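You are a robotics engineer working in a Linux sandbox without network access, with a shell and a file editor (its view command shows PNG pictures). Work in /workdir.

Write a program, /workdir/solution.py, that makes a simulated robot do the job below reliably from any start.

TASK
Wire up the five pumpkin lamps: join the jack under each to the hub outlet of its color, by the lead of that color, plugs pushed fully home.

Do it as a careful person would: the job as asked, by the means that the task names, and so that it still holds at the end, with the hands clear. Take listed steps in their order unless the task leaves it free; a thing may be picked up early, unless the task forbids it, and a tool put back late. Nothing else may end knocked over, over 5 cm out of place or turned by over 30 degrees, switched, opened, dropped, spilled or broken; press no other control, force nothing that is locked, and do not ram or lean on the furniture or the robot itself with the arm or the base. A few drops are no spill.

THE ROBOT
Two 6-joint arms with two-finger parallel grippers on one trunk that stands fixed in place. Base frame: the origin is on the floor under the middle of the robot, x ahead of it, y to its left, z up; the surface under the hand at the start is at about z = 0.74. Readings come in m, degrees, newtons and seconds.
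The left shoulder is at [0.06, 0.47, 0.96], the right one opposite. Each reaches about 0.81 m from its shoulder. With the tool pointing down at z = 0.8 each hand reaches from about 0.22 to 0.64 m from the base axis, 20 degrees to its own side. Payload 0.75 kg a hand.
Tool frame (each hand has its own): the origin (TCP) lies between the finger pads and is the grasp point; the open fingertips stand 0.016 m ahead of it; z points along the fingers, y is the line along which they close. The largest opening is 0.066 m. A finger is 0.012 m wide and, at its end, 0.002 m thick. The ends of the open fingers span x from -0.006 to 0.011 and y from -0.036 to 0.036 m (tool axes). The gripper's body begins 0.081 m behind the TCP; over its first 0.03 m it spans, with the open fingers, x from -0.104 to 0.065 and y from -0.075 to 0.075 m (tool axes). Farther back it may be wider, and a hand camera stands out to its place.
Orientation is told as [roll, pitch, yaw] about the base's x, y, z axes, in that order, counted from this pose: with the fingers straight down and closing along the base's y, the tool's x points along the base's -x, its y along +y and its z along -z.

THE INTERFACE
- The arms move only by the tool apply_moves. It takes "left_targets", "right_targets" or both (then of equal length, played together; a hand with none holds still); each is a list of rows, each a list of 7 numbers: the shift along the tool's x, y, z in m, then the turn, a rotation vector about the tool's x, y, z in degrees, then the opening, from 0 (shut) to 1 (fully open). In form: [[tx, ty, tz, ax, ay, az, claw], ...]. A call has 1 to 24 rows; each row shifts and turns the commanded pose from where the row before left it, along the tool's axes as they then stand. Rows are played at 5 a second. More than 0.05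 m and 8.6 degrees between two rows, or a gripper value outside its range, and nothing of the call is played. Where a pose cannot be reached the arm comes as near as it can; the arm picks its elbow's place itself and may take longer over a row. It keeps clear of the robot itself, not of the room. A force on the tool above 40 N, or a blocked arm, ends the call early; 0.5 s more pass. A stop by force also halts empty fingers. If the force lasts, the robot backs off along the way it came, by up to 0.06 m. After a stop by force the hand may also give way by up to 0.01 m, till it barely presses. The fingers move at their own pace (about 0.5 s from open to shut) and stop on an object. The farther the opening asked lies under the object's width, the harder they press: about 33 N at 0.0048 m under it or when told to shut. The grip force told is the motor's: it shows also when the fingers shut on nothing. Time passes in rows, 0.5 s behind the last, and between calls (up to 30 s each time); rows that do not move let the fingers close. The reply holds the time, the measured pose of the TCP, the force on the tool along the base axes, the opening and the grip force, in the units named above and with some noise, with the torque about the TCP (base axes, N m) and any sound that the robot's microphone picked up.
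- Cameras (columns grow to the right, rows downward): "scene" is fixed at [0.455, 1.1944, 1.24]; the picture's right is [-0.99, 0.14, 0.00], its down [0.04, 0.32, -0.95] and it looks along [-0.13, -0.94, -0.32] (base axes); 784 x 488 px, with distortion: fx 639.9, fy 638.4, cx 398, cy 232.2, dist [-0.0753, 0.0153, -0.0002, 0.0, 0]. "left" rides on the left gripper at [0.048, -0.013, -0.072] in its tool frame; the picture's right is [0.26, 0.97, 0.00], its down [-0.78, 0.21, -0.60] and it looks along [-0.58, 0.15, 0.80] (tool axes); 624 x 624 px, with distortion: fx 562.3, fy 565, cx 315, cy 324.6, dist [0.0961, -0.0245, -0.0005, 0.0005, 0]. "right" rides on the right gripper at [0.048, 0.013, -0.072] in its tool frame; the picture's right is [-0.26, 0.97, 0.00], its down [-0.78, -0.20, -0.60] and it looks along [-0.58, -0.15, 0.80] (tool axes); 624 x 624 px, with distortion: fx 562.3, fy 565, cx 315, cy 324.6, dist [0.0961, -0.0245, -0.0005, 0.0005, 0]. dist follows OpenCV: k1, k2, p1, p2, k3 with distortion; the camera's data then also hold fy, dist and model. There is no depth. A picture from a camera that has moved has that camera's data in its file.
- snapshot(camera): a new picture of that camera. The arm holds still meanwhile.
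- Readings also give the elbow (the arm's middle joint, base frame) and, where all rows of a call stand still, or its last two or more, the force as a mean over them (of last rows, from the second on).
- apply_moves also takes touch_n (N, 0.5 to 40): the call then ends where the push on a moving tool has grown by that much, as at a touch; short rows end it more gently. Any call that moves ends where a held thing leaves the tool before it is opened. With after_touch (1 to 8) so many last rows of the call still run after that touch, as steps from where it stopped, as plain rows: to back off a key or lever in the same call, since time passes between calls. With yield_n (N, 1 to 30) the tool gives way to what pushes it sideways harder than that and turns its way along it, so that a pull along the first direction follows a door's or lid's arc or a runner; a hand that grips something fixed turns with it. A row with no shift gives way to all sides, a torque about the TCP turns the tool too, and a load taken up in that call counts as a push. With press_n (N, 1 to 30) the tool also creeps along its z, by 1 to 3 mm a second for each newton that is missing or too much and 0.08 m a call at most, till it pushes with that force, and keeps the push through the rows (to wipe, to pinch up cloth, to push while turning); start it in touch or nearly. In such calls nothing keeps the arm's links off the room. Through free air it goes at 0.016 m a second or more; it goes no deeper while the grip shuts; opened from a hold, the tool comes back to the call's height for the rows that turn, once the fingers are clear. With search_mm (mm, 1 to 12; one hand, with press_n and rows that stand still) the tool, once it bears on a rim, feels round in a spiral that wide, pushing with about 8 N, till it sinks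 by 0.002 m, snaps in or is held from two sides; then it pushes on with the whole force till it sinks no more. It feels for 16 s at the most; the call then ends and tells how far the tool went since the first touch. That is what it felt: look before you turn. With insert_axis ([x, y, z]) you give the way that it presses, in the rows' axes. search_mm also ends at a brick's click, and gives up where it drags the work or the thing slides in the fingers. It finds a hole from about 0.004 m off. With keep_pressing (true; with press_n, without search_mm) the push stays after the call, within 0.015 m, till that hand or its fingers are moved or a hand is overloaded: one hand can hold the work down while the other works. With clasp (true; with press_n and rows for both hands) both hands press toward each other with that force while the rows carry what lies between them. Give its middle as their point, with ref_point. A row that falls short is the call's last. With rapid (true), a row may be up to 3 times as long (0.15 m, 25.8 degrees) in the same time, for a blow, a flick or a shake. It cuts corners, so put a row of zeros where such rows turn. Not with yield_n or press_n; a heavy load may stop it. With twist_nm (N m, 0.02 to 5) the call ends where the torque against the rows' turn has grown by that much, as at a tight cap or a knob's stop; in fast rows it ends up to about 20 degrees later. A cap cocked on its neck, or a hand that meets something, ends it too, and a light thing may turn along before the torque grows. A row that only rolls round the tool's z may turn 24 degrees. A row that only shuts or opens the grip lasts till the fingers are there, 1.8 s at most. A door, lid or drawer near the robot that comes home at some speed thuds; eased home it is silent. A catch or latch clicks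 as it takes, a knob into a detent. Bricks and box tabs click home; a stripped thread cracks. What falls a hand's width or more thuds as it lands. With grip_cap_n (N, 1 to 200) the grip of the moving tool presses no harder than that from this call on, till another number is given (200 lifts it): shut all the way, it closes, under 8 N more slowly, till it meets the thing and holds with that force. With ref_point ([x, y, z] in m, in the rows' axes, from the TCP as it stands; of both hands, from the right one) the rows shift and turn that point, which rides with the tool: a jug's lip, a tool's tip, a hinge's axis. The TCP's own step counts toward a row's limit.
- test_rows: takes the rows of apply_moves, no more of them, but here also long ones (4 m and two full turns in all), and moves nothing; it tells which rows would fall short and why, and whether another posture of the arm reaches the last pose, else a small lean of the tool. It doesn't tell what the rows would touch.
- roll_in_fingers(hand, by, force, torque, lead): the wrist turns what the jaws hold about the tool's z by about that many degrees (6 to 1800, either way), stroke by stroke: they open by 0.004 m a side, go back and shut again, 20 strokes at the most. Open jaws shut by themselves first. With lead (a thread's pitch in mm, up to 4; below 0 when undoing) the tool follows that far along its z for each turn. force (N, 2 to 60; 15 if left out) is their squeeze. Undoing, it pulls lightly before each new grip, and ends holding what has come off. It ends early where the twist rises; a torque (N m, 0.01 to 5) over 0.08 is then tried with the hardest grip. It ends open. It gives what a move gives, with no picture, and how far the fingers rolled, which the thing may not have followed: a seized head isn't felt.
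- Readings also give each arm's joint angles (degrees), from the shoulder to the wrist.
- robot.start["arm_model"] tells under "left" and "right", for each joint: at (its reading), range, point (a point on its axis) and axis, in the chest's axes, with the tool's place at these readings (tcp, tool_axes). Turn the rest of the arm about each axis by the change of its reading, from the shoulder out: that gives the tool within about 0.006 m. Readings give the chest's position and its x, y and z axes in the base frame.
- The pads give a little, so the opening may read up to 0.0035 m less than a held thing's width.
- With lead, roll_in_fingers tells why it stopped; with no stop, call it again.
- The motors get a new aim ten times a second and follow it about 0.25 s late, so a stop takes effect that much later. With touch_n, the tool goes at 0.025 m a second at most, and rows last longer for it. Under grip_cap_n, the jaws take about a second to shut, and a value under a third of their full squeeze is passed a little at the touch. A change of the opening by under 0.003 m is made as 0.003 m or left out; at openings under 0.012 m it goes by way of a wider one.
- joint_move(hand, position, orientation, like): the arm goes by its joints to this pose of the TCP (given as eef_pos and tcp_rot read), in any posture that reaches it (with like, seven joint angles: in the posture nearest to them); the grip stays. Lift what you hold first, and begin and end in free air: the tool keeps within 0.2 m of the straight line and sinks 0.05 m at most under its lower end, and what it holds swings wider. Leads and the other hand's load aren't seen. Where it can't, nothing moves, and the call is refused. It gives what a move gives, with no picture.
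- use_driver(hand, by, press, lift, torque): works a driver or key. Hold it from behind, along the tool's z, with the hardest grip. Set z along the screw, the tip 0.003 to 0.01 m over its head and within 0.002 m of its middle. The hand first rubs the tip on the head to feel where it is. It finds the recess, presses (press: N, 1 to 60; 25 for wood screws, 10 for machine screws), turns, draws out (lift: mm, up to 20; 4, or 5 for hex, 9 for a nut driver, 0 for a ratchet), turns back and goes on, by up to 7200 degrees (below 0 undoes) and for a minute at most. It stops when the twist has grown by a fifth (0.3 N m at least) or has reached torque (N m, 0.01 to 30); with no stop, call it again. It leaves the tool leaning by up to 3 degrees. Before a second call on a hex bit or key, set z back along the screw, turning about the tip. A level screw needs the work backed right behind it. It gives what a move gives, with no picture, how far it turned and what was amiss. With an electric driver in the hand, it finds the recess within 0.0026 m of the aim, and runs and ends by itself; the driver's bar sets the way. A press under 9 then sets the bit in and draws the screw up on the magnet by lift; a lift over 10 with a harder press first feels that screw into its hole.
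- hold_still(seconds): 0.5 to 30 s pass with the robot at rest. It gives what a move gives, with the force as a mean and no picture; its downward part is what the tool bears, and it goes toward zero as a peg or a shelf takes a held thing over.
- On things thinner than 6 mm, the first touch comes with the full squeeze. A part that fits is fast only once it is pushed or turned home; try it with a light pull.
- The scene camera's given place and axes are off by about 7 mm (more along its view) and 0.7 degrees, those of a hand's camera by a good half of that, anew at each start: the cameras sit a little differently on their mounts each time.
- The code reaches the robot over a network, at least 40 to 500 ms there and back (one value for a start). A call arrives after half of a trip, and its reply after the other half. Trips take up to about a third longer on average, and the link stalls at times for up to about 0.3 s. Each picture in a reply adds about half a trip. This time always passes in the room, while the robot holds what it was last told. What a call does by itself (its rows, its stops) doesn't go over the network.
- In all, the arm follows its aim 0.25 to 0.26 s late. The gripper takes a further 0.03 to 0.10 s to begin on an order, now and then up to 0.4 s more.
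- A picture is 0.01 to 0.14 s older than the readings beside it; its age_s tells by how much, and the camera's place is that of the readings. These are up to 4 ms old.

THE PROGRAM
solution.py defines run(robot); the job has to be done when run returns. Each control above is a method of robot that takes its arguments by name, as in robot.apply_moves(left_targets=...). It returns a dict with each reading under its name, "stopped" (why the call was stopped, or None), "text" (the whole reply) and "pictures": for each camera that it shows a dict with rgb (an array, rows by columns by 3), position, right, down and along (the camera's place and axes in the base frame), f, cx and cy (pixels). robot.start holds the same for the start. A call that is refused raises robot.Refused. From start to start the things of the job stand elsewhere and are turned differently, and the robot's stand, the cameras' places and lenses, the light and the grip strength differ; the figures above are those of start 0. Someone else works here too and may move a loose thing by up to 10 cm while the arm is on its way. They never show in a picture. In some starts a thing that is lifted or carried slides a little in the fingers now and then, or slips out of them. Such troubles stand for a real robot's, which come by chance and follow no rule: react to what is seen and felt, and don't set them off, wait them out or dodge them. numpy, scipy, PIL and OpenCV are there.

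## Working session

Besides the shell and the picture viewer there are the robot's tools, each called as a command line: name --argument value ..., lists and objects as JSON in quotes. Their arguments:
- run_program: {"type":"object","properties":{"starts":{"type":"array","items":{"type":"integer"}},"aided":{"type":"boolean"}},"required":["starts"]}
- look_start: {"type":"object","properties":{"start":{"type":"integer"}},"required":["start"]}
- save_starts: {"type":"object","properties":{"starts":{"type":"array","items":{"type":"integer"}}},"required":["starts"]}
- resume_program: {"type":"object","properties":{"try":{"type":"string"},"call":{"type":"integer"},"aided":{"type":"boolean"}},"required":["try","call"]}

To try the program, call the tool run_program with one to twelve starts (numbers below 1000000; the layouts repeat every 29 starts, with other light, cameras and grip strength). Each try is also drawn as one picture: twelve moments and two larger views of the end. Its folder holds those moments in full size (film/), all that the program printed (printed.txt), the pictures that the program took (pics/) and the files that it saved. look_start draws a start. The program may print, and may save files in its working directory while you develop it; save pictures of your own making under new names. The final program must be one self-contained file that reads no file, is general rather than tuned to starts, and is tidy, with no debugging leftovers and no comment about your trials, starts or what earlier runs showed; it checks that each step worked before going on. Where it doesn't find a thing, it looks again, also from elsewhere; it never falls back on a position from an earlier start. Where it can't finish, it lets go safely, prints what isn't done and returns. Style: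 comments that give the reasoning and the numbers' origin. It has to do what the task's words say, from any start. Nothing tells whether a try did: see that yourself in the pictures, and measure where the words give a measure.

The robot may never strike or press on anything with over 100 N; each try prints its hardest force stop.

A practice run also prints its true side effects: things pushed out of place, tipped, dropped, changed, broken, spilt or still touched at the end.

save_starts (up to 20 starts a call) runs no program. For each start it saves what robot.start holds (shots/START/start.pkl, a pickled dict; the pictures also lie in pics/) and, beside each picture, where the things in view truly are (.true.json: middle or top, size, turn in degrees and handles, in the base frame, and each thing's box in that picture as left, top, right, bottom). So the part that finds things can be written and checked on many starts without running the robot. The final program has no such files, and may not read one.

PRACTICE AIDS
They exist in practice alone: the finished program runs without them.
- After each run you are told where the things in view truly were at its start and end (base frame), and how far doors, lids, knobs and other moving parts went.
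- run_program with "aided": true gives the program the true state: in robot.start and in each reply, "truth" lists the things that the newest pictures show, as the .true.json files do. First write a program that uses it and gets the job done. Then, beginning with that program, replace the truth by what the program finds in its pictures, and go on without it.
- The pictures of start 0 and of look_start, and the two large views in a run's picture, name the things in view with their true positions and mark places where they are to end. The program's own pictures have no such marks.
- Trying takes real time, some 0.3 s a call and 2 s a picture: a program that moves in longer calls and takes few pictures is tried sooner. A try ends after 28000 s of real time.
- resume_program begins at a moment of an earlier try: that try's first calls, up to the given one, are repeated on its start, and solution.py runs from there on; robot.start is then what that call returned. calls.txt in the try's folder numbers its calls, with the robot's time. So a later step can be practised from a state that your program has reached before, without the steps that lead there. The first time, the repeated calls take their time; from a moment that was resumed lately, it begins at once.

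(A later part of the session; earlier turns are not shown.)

run_program --starts '[19,20,21,22,23,24,25,26,27,28,3,36]'

```text
start 19: the program ran to its end; ended at 1315 s after 866 calls; force stops 0; side effects: none; picture: runs/030_start19/film.png
truly, at the start (base frame, m): orange lead middle [0.345, -0.233, 0.742]; orange lead plug middle [0.265, -0.353, 0.746], turned 152.0 degrees; orange lead plug middle [0.303, -0.371, 0.746], turned 151.0 degrees; green lead middle [0.465, 0.278, 0.743]; green lead plug middle [0.438, 0.154, 0.746], turned -31.0 degrees; green lead plug middle [0.476, 0.131, 0.746], turned 144.0 degrees; white lead middle [0.494, -0.331, 0.742]; white lead plug middle [0.446, -0.194, 0.746], turned 32.0 degrees; white lead plug middle [0.487, -0.186, 0.746], turned -174.0 degrees; purple lead middle [0.432, 0.177, 0.742]; purple lead plug middle [0.396, 0.037, 0.746], turned 174.0 degrees; purple lead plug middle [0.438, 0.032, 0.746], turned 169.0 degrees; yellow lead middle [0.254, 0.339, 0.742]; yellow lead plug middle [0.291, 0.48, 0.746], turned 36.0 degrees; yellow lead plug middle [0.329, 0.463, 0.746], turned -19.0 degrees; battery hub switch middle [0.523, -0.046, 0.802], slid to 0.012 (shut 0.0, open 0.012)
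truly, at the end (base frame, m): orange lead middle [0.4, 0.228, 0.777]; orange lead plug middle [0.476, 0.098, 0.77], turned -89.0 degrees; orange lead plug middle [0.536, 0.31, 0.824], turned 89.0 degrees; green lead middle [0.38, 0.166, 0.764]; green lead plug middle [0.476, 0.146, 0.77], turned 87.0 degrees; green lead plug middle [0.536, 0.18, 0.824], turned -85.0 degrees; white lead middle [0.401, 0.052, 0.765]; white lead plug middle [0.476, -0.046, 0.77], turned 68.0 degrees; white lead plug middle [0.536, 0.05, 0.823], turned -27.0 degrees; purple lead middle [0.378, -0.034, 0.763]; purple lead plug middle [0.536, -0.08, 0.824], turned -96.0 degrees; purple lead plug middle [0.476, 0.05, 0.77], turned 100.0 degrees; yellow lead middle [0.411, -0.13, 0.782]; yellow lead plug middle [0.476, 0.002, 0.769], turned -86.0 degrees; yellow lead plug middle [0.536, -0.21, 0.823], turned 92.0 degrees
truly, parts that move: battery hub switch slides from 0 (shut) to 12 (open) mm: 12 at the start, 12 to 12 on the way, 12 at the end
Setback: the plug didn't go into the white jack.
All five lamps are wired up.

start 20: the program ran to its end; ended at 1062 s after 710 calls; force stops 0; side effects: none; picture: runs/030_start20/film.png
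truly, at the start (base frame, m): orange lead middle [0.216, -0.252, 0.727]; orange lead plug middle [0.243, -0.393, 0.746], turned -156.0 degrees; orange lead plug middle [0.281, -0.375, 0.746], turned -155.0 degrees; green lead middle [0.391, 0.397, 0.742]; green lead plug middle [0.431, 0.258, 0.746], turned 30.0 degrees; green lead plug middle [0.469, 0.275, 0.746], turned -162.0 degrees; white lead middle [0.479, -0.343, 0.742]; white lead plug middle [0.443, -0.203, 0.746], turned 28.0 degrees; white lead plug middle [0.485, -0.199, 0.746], turned -179.0 degrees; purple lead middle [0.441, 0.179, 0.742]; purple lead plug middle [0.441, 0.069, 0.746], turned 138.0 degrees; purple lead plug middle [0.473, 0.042, 0.746], turned 139.0 degrees; yellow lead middle [0.228, 0.38, 0.737]; yellow lead plug middle [0.257, 0.522, 0.746], turned -22.0 degrees; yellow lead plug middle [0.296, 0.506, 0.746], turned -22.0 degrees; battery hub switch middle [0.523, -0.046, 0.802], slid to 0.012 (shut 0.0, open 0.012)
truly, at the end (base frame, m): orange lead middle [0.403, 0.227, 0.779]; orange lead plug middle [0.476, 0.098, 0.77], turned 91.0 degrees; orange lead plug middle [0.536, 0.31, 0.824], turned 89.0 degrees; green lead middle [0.394, 0.218, 0.768]; green lead plug middle [0.536, 0.18, 0.823], turned 98.0 degrees; green lead plug middle [0.476, 0.146, 0.769], turned -152.0 degrees; white lead middle [0.39, 0.045, 0.766]; white lead plug middle [0.476, -0.046, 0.769], turned 63.0 degrees; white lead plug middle [0.536, 0.049, 0.824], turned 92.0 degrees; purple lead middle [0.406, -0.071, 0.765]; purple lead plug middle [0.476, 0.05, 0.77], turned 89.0 degrees; yellow lead middle [0.398, -0.123, 0.779]
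truly, parts that move: battery hub switch slides from 0 (shut) to 12 (open) mm: 12 at the start, 12 to 12 on the way, 12 at the end
All five lamps are wired up.

start 21: the program ran to its end; ended at 928 s after 617 calls; force stops 0; side effects: none; picture: runs/030_start21/film.png
truly, at the start (base frame, m): orange lead middle [0.313, -0.396, 0.742]; orange lead plug middle [0.302, -0.541, 0.746], turned -178.0 degrees; orange lead plug middle [0.344, -0.538, 0.746], turned -180.0 degrees; green lead middle [0.479, 0.243, 0.742]; green lead plug middle [0.392, 0.128, 0.746], turned -16.0 degrees; green lead plug middle [0.428, 0.108, 0.746], turned 146.0 degrees; white lead middle [0.421, -0.401, 0.742]; white lead plug middle [0.364, -0.268, 0.746], turned 36.0 degrees; white lead plug middle [0.405, -0.257, 0.746], turned -170.0 degrees; purple lead middle [0.345, 0.015, 0.744]; purple lead plug middle [0.416, -0.111, 0.746], turned -142.0 degrees; purple lead plug middle [0.448, -0.085, 0.746], turned -142.0 degrees; yellow lead middle [0.254, 0.109, 0.743]; yellow lead plug middle [0.246, 0.253, 0.746], turned -2.0 degrees; yellow lead plug middle [0.288, 0.25, 0.746], turned -2.0 degrees; battery hub switch middle [0.523, -0.146, 0.802], slid to 0.012 (shut 0.0, open 0.012)
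truly, at the end (base frame, m): orange lead middle [0.397, 0.122, 0.768]; orange lead plug middle [0.536, 0.21, 0.823], turned 103.0 degrees; orange lead plug middle [0.476, -0.002, 0.77], turned -103.0 degrees; green lead middle [0.415, -0.001, 0.768]; green lead plug middle [0.476, 0.045, 0.77], turned -97.0 degrees; green lead plug middle [0.536, 0.08, 0.823], turned 111.0 degrees; white lead middle [0.378, -0.1, 0.762]; white lead plug middle [0.536, -0.05, 0.823], turned -59.0 degrees; white lead plug middle [0.476, -0.146, 0.77], turned 84.0 degrees; purple lead middle [0.381, -0.145, 0.761]; purple lead plug middle [0.536, -0.18, 0.823], turned -103.0 degrees; purple lead plug middle [0.477, -0.05, 0.77], turned 92.0 degrees; yellow lead middle [0.393, -0.184, 0.776]; yellow lead plug middle [0.536, -0.31, 0.824], turned -89.0 degrees; yellow lead plug middle [0.476, -0.098, 0.77], turned -93.0 degrees; battery hub switch middle [0.523, -0.146, 0.802], slid to 0.012 (shut 0.0, open 0.012)
truly, parts that move: battery hub switch slides from 0 (shut) to 12 (open) mm: 12 at the start, 12 to 12 on the way, 12 at the end
Setback: the plug didn't go into the yellow outlet.
Setback: the yellow plug needs another grip.
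All five lamps are wired up.

start 22: the program ran to its end; ended at 1065 s after 758 calls; force stops 0; side effects: none; picture: runs/030_start22/film.png
truly, at the start (base frame, m): orange lead middle [0.325, -0.229, 0.742]; orange lead plug middle [0.279, -0.367, 0.746], turned 161.0 degrees; orange lead plug middle [0.32, -0.372, 0.746], turned 174.0 degrees; green lead middle [0.524, 0.432, 0.742]; green lead plug middle [0.429, 0.323, 0.746], turned -20.0 degrees; green lead plug middle [0.465, 0.3, 0.746], turned 142.0 degrees; white lead middle [0.385, -0.284, 0.743]; white lead plug middle [0.332, -0.153, 0.746], turned -26.0 degrees; white lead plug middle [0.38, -0.134, 0.746], turned -175.0 degrees; purple lead middle [0.276, 0.151, 0.744]; purple lead plug middle [0.35, 0.029, 0.746], turned -136.0 degrees; purple lead plug middle [0.385, 0.054, 0.746], turned -146.0 degrees; yellow lead middle [0.262, 0.262, 0.743]; yellow lead plug middle [0.258, 0.406, 0.746], turned 175.0 degrees; yellow lead plug middle [0.3, 0.402, 0.746], turned 175.0 degrees; battery hub switch middle [0.523, -0.046, 0.802], slid to 0.012 (shut 0.0, open 0.012)
truly, at the end (base frame, m): orange lead middle [0.488, 0.173, 0.811]; orange lead plug middle [0.536, 0.31, 0.824], turned -89.0 degrees; orange lead plug middle [0.477, 0.098, 0.77], turned -90.0 degrees; green lead middle [0.384, 0.205, 0.765]; green lead plug middle [0.476, 0.146, 0.77], turned 97.0 degrees; green lead plug middle [0.536, 0.18, 0.824], turned 95.0 degrees; white lead middle [0.451, 0.083, 0.775]; white lead plug middle [0.536, 0.05, 0.823], turned 82.0 degrees; white lead plug middle [0.476, -0.045, 0.77], turned 95.0 degrees; purple lead middle [0.456, 0.052, 0.773]; purple lead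 plug middle [0.476, 0.05, 0.769], turned 97.0 degrees; purple lead plug middle [0.536, -0.079, 0.824], turned -106.0 degrees; yellow lead middle [0.477, -0.027, 0.8]; yellow lead plug middle [0.536, -0.209, 0.824], turned -92.0 degrees; yellow lead plug middle [0.476, 0.003, 0.77], turned 77.0 degrees; battery hub switch middle [0.523, -0.046, 0.802], slid to 0.012 (shut 0.0, open 0.012)
truly, parts that move: battery hub switch slides from 0 (shut) to 12 (open) mm: 12 at the start, 12 to 12 on the way, 12 at the end
Setback: the yellow plug is not where it was seen.
Setback: the plug didn't go into the orange outlet.
Setback: the plug didn't go into the orange outlet.
Setback: the plug didn't go into the orange jack.
The plug in the purple outlet has come loose.
All five lamps are wired up.

start 23: the program ran to its end; ended at 1055 s after 643 calls; force stops 0; side effects: none; picture: runs/030_start23/film.png
truly, at the start (base frame, m): orange lead middle [0.294, -0.305, 0.742]; orange lead plug middle [0.273, -0.446, 0.746], turned 174.0 degrees; orange lead plug middle [0.314, -0.449, 0.746], turned 173.0 degrees; green lead middle [0.407, 0.385, 0.742]; green lead plug middle [0.393, 0.241, 0.746], turned 16.0 degrees; green lead plug middle [0.435, 0.243, 0.746], turned 176.0 degrees; white lead middle [0.352, -0.367, 0.742]; white lead plug middle [0.342, -0.22, 0.746], turned 2.0 degrees; white lead plug middle [0.382, -0.233, 0.746], turned 158.0 degrees; purple lead middle [0.378, 0.095, 0.743]; purple lead plug middle [0.34, -0.045, 0.746], turned -3.0 degrees; purple lead plug middle [0.387, -0.05, 0.746], turned 4.0 degrees; yellow lead middle [0.327, 0.174, 0.742]; yellow lead plug middle [0.256, 0.301, 0.746], turned -163.0 degrees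; yellow lead plug middle [0.296, 0.314, 0.746], turned -167.0 degrees; battery hub switch middle [0.523, -0.096, 0.802], slid to 0.012 (shut 0.0, open 0.012)
truly, at the end (base frame, m): orange lead middle [0.414, 0.178, 0.776]; orange lead plug middle [0.476, 0.048, 0.77], turned -90.0 degrees; orange lead plug middle [0.537, 0.26, 0.824], turned 78.0 degrees; green lead middle [0.392, 0.079, 0.763]; green lead plug middle [0.536, 0.13, 0.824], turned 57.0 degrees; green lead plug middle [0.477, 0.096, 0.77], turned -89.0 degrees; white lead middle [0.375, -0.033, 0.765]; white lead plug middle [0.536, 0.0, 0.823], turned 79.0 degrees; white lead plug middle [0.476, -0.096, 0.77], turned -75.0 degrees; purple lead middle [0.383, -0.101, 0.761]; purple lead plug middle [0.537, -0.13, 0.824], turned -97.0 degrees; purple lead plug middle [0.476, 0.0, 0.77], turned 94.0 degrees; yellow lead middle [0.413, -0.164, 0.776]; yellow lead plug middle [0.476, -0.048, 0.771], turned -95.0 degrees; yellow lead plug middle [0.536, -0.26, 0.824], turned -92.0 degrees; battery hub switch middle [0.523, -0.096, 0.802], slid to 0.012 (shut 0.0, open 0.012)
truly, parts that move: battery hub switch slides from 0 (shut) to 12 (open) mm: 12 at the start, 12 to 12 on the way, 12 at the end
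All five lamps are wired up.

start 24: the program ran to its end; ended at 1051 s after 658 calls; force stops 0; side effects: none; picture: runs/030_start24/film.png
truly, at the start (base frame, m): orange lead middle [0.285, -0.246, 0.742]; orange lead plug middle [0.286, -0.391, 0.746], turned -174.0 degrees; orange lead plug middle [0.327, -0.385, 0.746], turned -175.0 degrees; green lead middle [0.494, 0.373, 0.742]; green lead plug middle [0.409, 0.256, 0.746], turned -15.0 degrees; green lead plug middle [0.446, 0.237, 0.746], turned 147.0 degrees; white lead middle [0.474, -0.385, 0.742]; white lead plug middle [0.377, -0.278, 0.746], turned 56.0 degrees; white lead plug middle [0.412, -0.254, 0.746], turned -151.0 degrees; purple lead middle [0.46, -0.084, 0.742]; purple lead plug middle [0.478, -0.214, 0.746], turned 171.0 degrees; purple lead plug middle [0.52, -0.219, 0.746], turned 171.0 degrees; yellow lead middle [0.371, 0.365, 0.742]; yellow lead plug middle [0.384, 0.509, 0.746], turned 163.0 degrees; yellow lead plug middle [0.425, 0.5, 0.746], turned 162.0 degrees; battery hub switch middle [0.523, -0.096, 0.802], slid to 0.012 (shut 0.0, open 0.012)
truly, at the end (base frame, m): orange lead middle [0.413, 0.179, 0.78]; orange lead plug middle [0.476, 0.048, 0.77], turned -91.0 degrees; orange lead plug middle [0.536, 0.26, 0.824], turned 89.0 degrees; green lead middle [0.385, 0.158, 0.764]; green lead plug middle [0.476, 0.096, 0.769], turned -105.0 degrees; green lead plug middle [0.536, 0.13, 0.824], turned 96.0 degrees; white lead middle [0.389, -0.008, 0.764]; white lead plug middle [0.476, -0.096, 0.77], turned 76.0 degrees; white lead plug middle [0.536, 0.0, 0.824], turned 86.0 degrees; purple lead middle [0.431, -0.032, 0.766]; purple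 lead plug middle [0.536, -0.13, 0.823], turned -73.0 degrees; purple lead plug middle [0.476, 0.0, 0.77], turned -95.0 degrees; yellow lead middle [0.398, -0.174, 0.768]; yellow lead plug middle [0.537, -0.26, 0.824], turned 84.0 degrees; yellow lead plug middle [0.476, -0.048, 0.77], turned -95.0 degrees; battery hub switch middle [0.523, -0.096, 0.802], slid to 0.012 (shut 0.0, open 0.012)
truly, parts that move: battery hub switch slides from 0 (shut) to 12 (open) mm: 12 at the start, 12 to 12 on the way, 12 at the end
All five lamps are wired up.

start 25: the program ran to its end; ended at 938 s after 618 calls; force stops 0; side effects: none; picture: runs/030_start25/film.png
truly, at the start (base frame, m): orange lead middle [0.271, -0.192, 0.742]; orange lead plug middle [0.23, -0.331, 0.746], turned 169.0 degrees; orange lead plug middle [0.272, -0.337, 0.746], turned 168.0 degrees; green lead middle [0.437, 0.366, 0.742]; green lead plug middle [0.357, 0.246, 0.746], turned -35.0 degrees; green lead plug middle [0.389, 0.232, 0.746], turned 154.0 degrees; white lead middle [0.328, -0.276, 0.742]; white lead plug middle [0.37, -0.135, 0.746], turned -35.0 degrees; white lead plug middle [0.404, -0.16, 0.746], turned 141.0 degrees; purple lead middle [0.31, 0.078, 0.742]; purple lead plug middle [0.331, -0.065, 0.746], turned -166.0 degrees; purple lead plug middle [0.372, -0.053, 0.746], turned -167.0 degrees; yellow lead middle [0.329, 0.402, 0.742]; yellow lead plug middle [0.26, 0.529, 0.746], turned -167.0 degrees; yellow lead plug middle [0.299, 0.543, 0.746], turned -164.0 degrees; battery hub switch middle [0.473, -0.046, 0.802], slid to 0.012 (shut 0.0, open 0.012)
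truly, at the end (base frame, m): orange lead middle [0.348, 0.225, 0.771]; orange lead plug middle [0.486, 0.31, 0.824], turned -94.0 degrees; orange lead plug middle [0.426, 0.097, 0.77], turned -88.0 degrees; green lead middle [0.334, 0.206, 0.765]; green lead plug middle [0.426, 0.146, 0.77], turned 106.0 degrees; green lead plug middle [0.486, 0.18, 0.824], turned 95.0 degrees; white lead middle [0.335, 0.022, 0.767]; white lead plug middle [0.486, 0.05, 0.824], turned 86.0 degrees; white lead plug middle [0.427, -0.046, 0.77], turned -89.0 degrees; purple lead middle [0.34, 0.023, 0.766]; purple lead plug middle [0.486, -0.08, 0.823], turned 97.0 degrees; purple lead plug middle [0.426, 0.05, 0.77], turned 95.0 degrees; yellow lead middle [0.35, -0.118, 0.766]; yellow lead plug middle [0.486, -0.21, 0.823], turned -56.0 degrees; yellow lead plug middle [0.426, 0.003, 0.77], turned -72.0 degrees; battery hub switch middle [0.473, -0.046, 0.802], slid to 0.012 (shut 0.0, open 0.012)
truly, parts that move: battery hub switch slides from 0 (shut) to 12 (open) mm: 12 at the start, 12 to 12 on the way, 12 at the end
All five lamps are wired up.

start 26: the program ran to its end; ended at 1034 s after 674 calls; force stops 0; side effects: none; picture: runs/030_start26/film.png
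truly, at the start (base frame, m): orange lead middle [0.35, -0.329, 0.744]; orange lead plug middle [0.262, -0.455, 0.746], turned 153.0 degrees; orange lead plug middle [0.317, -0.462, 0.746], turned -24.0 degrees; green lead middle [0.527, 0.355, 0.742]; green lead plug middle [0.468, 0.223, 0.746], turned -3.0 degrees; green lead plug middle [0.509, 0.212, 0.746], turned 159.0 degrees; white lead middle [0.315, -0.266, 0.743]; white lead plug middle [0.251, -0.136, 0.746], turned 39.0 degrees; white lead plug middle [0.291, -0.124, 0.746], turned 17.0 degrees; purple lead middle [0.382, 0.124, 0.742]; purple lead plug middle [0.329, -0.011, 0.746], turned 164.0 degrees; purple lead plug middle [0.37, -0.02, 0.746], turned 163.0 degrees; yellow lead middle [0.305, 0.291, 0.742]; yellow lead plug middle [0.284, 0.434, 0.746], turned 176.0 degrees; yellow lead plug middle [0.326, 0.434, 0.746], turned 175.0 degrees; battery hub switch middle [0.523, -0.096, 0.802], slid to 0.012 (shut 0.0, open 0.012)
truly, at the end (base frame, m): orange lead middle [0.442, 0.087, 0.794]; orange lead plug middle [0.476, 0.048, 0.77], turned -89.0 degrees; orange lead plug middle [0.536, 0.26, 0.824], turned -91.0 degrees; green lead middle [0.396, 0.161, 0.767]; green lead plug middle [0.536, 0.13, 0.823], turned 93.0 degrees; green lead plug middle [0.476, 0.096, 0.77], turned 90.0 degrees; white lead middle [0.411, -0.05, 0.776]; white lead plug middle [0.476, -0.096, 0.77], turned -92.0 degrees; white lead plug middle [0.536, 0.0, 0.824], turned 88.0 degrees; purple lead middle [0.384, -0.069, 0.763]; purple lead plug middle [0.536, -0.13, 0.824], turned -90.0 degrees; purple lead plug middle [0.476, 0.0, 0.77], turned 96.0 degrees; yellow lead middle [0.411, -0.117, 0.781]; yellow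 lead plug middle [0.536, -0.26, 0.824], turned -90.0 degrees; yellow lead plug middle [0.476, -0.048, 0.77], turned -93.0 degrees; battery hub switch middle [0.523, -0.096, 0.802], slid to 0.012 (shut 0.0, open 0.012)
truly, parts that move: battery hub switch slides from 0 (shut) to 12 (open) mm: 12 at the start, 12 to 12 on the way, 12 at the end
All five lamps are wired up.

start 27: the program ran to its end; ended at 979 s after 635 calls; force stops 0; side effects: none; picture: runs/030_start27/film.png
truly, at the start (base frame, m): orange lead middle [0.311, -0.325, 0.744]; orange lead plug middle [0.329, -0.461, 0.746], turned -180.0 degrees; orange lead plug middle [0.371, -0.459, 0.746], turned 179.0 degrees; green lead middle [0.402, 0.265, 0.742]; green lead plug middle [0.417, 0.121, 0.746], turned 24.0 degrees; green lead plug middle [0.458, 0.131, 0.746], turned -171.0 degrees; white lead middle [0.334, -0.426, 0.742]; white lead plug middle [0.33, -0.281, 0.746], turned 149.0 degrees; white lead plug middle [0.372, -0.286, 0.746], turned 168.0 degrees; purple lead middle [0.34, -0.049, 0.742]; purple lead plug middle [0.343, -0.194, 0.746], turned -173.0 degrees; purple lead plug middle [0.384, -0.187, 0.746], turned -174.0 degrees; yellow lead middle [0.219, 0.125, 0.733]; yellow lead plug middle [0.243, 0.267, 0.746], turned -22.0 degrees; yellow lead plug middle [0.283, 0.251, 0.746], turned -22.0 degrees; battery hub switch middle [0.523, -0.146, 0.802], slid to 0.012 (shut 0.0, open 0.012)
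truly, at the end (base frame, m): orange lead middle [0.427, 0.087, 0.779]; orange lead plug middle [0.476, -0.002, 0.77], turned -85.0 degrees; orange lead plug middle [0.536, 0.21, 0.823], turned -96.0 degrees; green lead middle [0.388, 0.11, 0.767]; green lead plug middle [0.536, 0.081, 0.823], turned -106.0 degrees; green lead plug middle [0.476, 0.046, 0.77], turned -99.0 degrees; white lead middle [0.422, -0.022, 0.77]; white lead plug middle [0.536, -0.05, 0.824], turned -74.0 degrees; white lead plug middle [0.476, -0.146, 0.77], turned 78.0 degrees; purple lead middle [0.378, -0.147, 0.764]; purple lead plug middle [0.536, -0.18, 0.823], turned 154.0 degrees; purple lead plug middle [0.476, -0.05, 0.77], turned 102.0 degrees; yellow lead middle [0.398, -0.224, 0.778]; yellow lead plug middle [0.476, -0.098, 0.77], turned 91.0 degrees; yellow lead plug middle [0.536, -0.31, 0.824], turned 93.0 degrees; battery hub switch middle [0.523, -0.146, 0.802], slid to 0.012 (shut 0.0, open 0.012)
truly, parts that move: battery hub switch slides from 0 (shut) to 12 (open) mm: 12 at the start, 12 to 12 on the way, 12 at the end
All five lamps are wired up.

start 28: the program ran to its end; ended at 928 s after 680 calls; force stops 0; side effects: none; picture: runs/030_start28/film.png
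truly, at the start (base frame, m): orange lead middle [0.282, -0.228, 0.742]; orange lead plug middle [0.273, -0.373, 0.746], turned -178.0 degrees; orange lead plug middle [0.315, -0.369, 0.746], turned -179.0 degrees; green lead middle [0.436, 0.33, 0.742]; green lead plug middle [0.364, 0.213, 0.746], turned 144.0 degrees; green lead plug middle [0.389, 0.189, 0.746], turned 153.0 degrees; white lead middle [0.484, -0.33, 0.742]; white lead plug middle [0.404, -0.21, 0.746], turned 47.0 degrees; white lead plug middle [0.442, -0.192, 0.746], turned -160.0 degrees; purple lead middle [0.373, 0.074, 0.743]; purple lead plug middle [0.405, -0.068, 0.746], turned -159.0 degrees; purple lead plug middle [0.444, -0.051, 0.746], turned -159.0 degrees; yellow lead middle [0.325, 0.17, 0.743]; yellow lead plug middle [0.258, 0.299, 0.746], turned -161.0 degrees; yellow lead plug middle [0.298, 0.312, 0.746], turned -161.0 degrees; battery hub switch middle [0.523, -0.096, 0.802], slid to 0.012 (shut 0.0, open 0.012)
truly, at the end (base frame, m): orange lead middle [0.413, 0.177, 0.778]; orange lead plug middle [0.476, 0.047, 0.77], turned -86.0 degrees; orange lead plug middle [0.536, 0.26, 0.823], turned -97.0 degrees; green lead middle [0.408, 0.043, 0.767]; green lead plug middle [0.536, 0.13, 0.824], turned 104.0 degrees; green lead plug middle [0.475, 0.095, 0.77], turned 79.0 degrees; white lead middle [0.389, -0.055, 0.764]; white lead plug middle [0.476, -0.096, 0.77], turned 75.0 degrees; white lead plug middle [0.536, 0.0, 0.823], turned 88.0 degrees; purple lead middle [0.393, -0.115, 0.761]; purple lead plug middle [0.536, -0.13, 0.824], turned 93.0 degrees; purple lead plug middle [0.476, 0.0, 0.77], turned 91.0 degrees; yellow lead middle [0.41, -0.145, 0.779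]; yellow lead plug middle [0.476, -0.048, 0.77], turned -92.0 degrees; yellow lead plug middle [0.536, -0.26, 0.824], turned 90.0 degrees; battery hub switch middle [0.523, -0.096, 0.802], slid to 0.012 (shut 0.0, open 0.012)
truly, parts that move: battery hub switch slides from 0 (shut) to 12 (open) mm: 12 at the start, 12 to 12 on the way, 12 at the end
Setback: the plug didn't go into the yellow jack.
The plug in the green jack has come loose.
All five lamps are wired up.

start 3: the program ran to its end; ended at 1554 s after 885 calls; force stops 0; side effects: none; picture: runs/030_start3/film.png
truly, at the start (base frame, m): orange lead middle [0.279, -0.214, 0.742]; orange lead plug middle [0.234, -0.351, 0.746], turned 168.0 degrees; orange lead plug middle [0.275, -0.358, 0.746], turned 166.0 degrees; green lead middle [0.317, 0.431, 0.742]; green lead plug middle [0.324, 0.287, 0.746], turned 24.0 degrees; green lead plug middle [0.365, 0.295, 0.746], turned -174.0 degrees; white lead middle [0.449, -0.285, 0.742]; white lead plug middle [0.353, -0.177, 0.746], turned 55.0 degrees; white lead plug middle [0.389, -0.154, 0.746], turned -152.0 degrees; purple lead middle [0.373, 0.064, 0.742]; purple lead plug middle [0.358, -0.08, 0.746], turned 180.0 degrees; purple lead plug middle [0.4, -0.078, 0.746], turned 178.0 degrees; yellow lead middle [0.234, 0.292, 0.742]; yellow lead plug middle [0.224, 0.436, 0.746], turned 172.0 degrees; yellow lead plug middle [0.266, 0.433, 0.746], turned 171.0 degrees; battery hub switch middle [0.473, -0.046, 0.802], slid to 0.012 (shut 0.0, open 0.012)
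truly, at the end (base frame, m): orange lead middle [0.343, 0.18, 0.781]; orange lead plug middle [0.486, 0.31, 0.823], turned 90.0 degrees; orange lead plug middle [0.426, 0.097, 0.77], turned -87.0 degrees; green lead middle [0.354, 0.229, 0.764]; green lead plug middle [0.487, 0.18, 0.824], turned -92.0 degrees; green lead plug middle [0.426, 0.146, 0.77], turned -99.0 degrees; white lead middle [0.346, 0.048, 0.764]; white lead plug middle [0.426, -0.046, 0.77], turned -88.0 degrees; white lead plug middle [0.486, 0.05, 0.824], turned -71.0 degrees; purple lead middle [0.332, -0.052, 0.762]; purple lead plug middle [0.486, -0.08, 0.824], turned -98.0 degrees; purple lead plug middle [0.426, 0.05, 0.77], turned 92.0 degrees; yellow lead middle [0.346, -0.113, 0.771]; yellow lead plug middle [0.487, -0.21, 0.824], turned -88.0 degrees; yellow lead plug middle [0.427, 0.002, 0.77], turned -89.0 degrees; battery hub switch middle [0.473, -0.046, 0.802], slid to 0.012 (shut 0.0, open 0.012)
truly, parts that move: battery hub switch slides from 0 (shut) to 12 (open) mm: 12 at the start, 12 to 12 on the way, 12 at the end
Setback: the plug didn't go into the purple jack.
Setback: the plug didn't go into the white jack.
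Setback: the plug didn't go into the green outlet.
Setback: the plug didn't go into the green jack.
Setback: the yellow plug is not where it was seen.
All five lamps are wired up.

start 36: the program ran to its end; ended at 973 s after 693 calls; force stops 0; side effects: none; picture: runs/030_start36/film.png
truly, at the start (base frame, m): orange lead middle [0.214, -0.371, 0.742]; orange lead plug middle [0.212, -0.516, 0.746], turned -175.0 degrees; orange lead plug middle [0.254, -0.51, 0.746], turned -177.0 degrees; green lead middle [0.327, 0.367, 0.742]; green lead plug middle [0.356, 0.225, 0.746], turned 32.0 degrees; green lead plug middle [0.395, 0.239, 0.746], turned -166.0 degrees; white lead middle [0.368, -0.464, 0.742]; white lead plug middle [0.422, -0.329, 0.746], turned -9.0 degrees; white lead plug middle [0.459, -0.35, 0.746], turned 144.0 degrees; purple lead middle [0.329, -0.031, 0.742]; purple lead plug middle [0.328, -0.175, 0.746], turned -175.0 degrees; purple lead plug middle [0.369, -0.169, 0.746], turned -176.0 degrees; yellow lead middle [0.209, 0.245, 0.742]; yellow lead plug middle [0.188, 0.388, 0.746], turned 176.0 degrees; yellow lead plug middle [0.23, 0.388, 0.746], turned 176.0 degrees; battery hub switch middle [0.473, -0.146, 0.802], slid to 0.012 (shut 0.0, open 0.012)
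truly, at the end (base frame, m): orange lead middle [0.33, 0.123, 0.767]; orange lead plug middle [0.426, -0.002, 0.769], turned -107.0 degrees; orange lead plug middle [0.486, 0.21, 0.824], turned -93.0 degrees; green lead middle [0.332, 0.106, 0.767]; green lead plug middle [0.426, 0.046, 0.77], turned -102.0 degrees; green lead plug middle [0.486, 0.08, 0.824], turned -91.0 degrees; white lead middle [0.345, -0.048, 0.768]; white lead plug middle [0.487, -0.05, 0.824], turned 74.0 degrees; white lead plug middle [0.426, -0.146, 0.77], turned 87.0 degrees; purple lead middle [0.346, -0.153, 0.761]; purple lead plug middle [0.426, -0.05, 0.77], turned -90.0 degrees; purple lead plug middle [0.486, -0.18, 0.823], turned 104.0 degrees; yellow lead middle [0.356, -0.217, 0.772]; yellow lead plug middle [0.486, -0.31, 0.824], turned -89.0 degrees; yellow lead plug middle [0.427, -0.098, 0.77], turned -89.0 degrees; battery hub switch middle [0.473, -0.146, 0.802], slid to 0.012 (shut 0.0, open 0.012)
truly, parts that move: battery hub switch slides from 0 (shut) to 12 (open) mm: 12 at the start, 12 to 12 on the way, 12 at the end
All five lamps are wired up.
```

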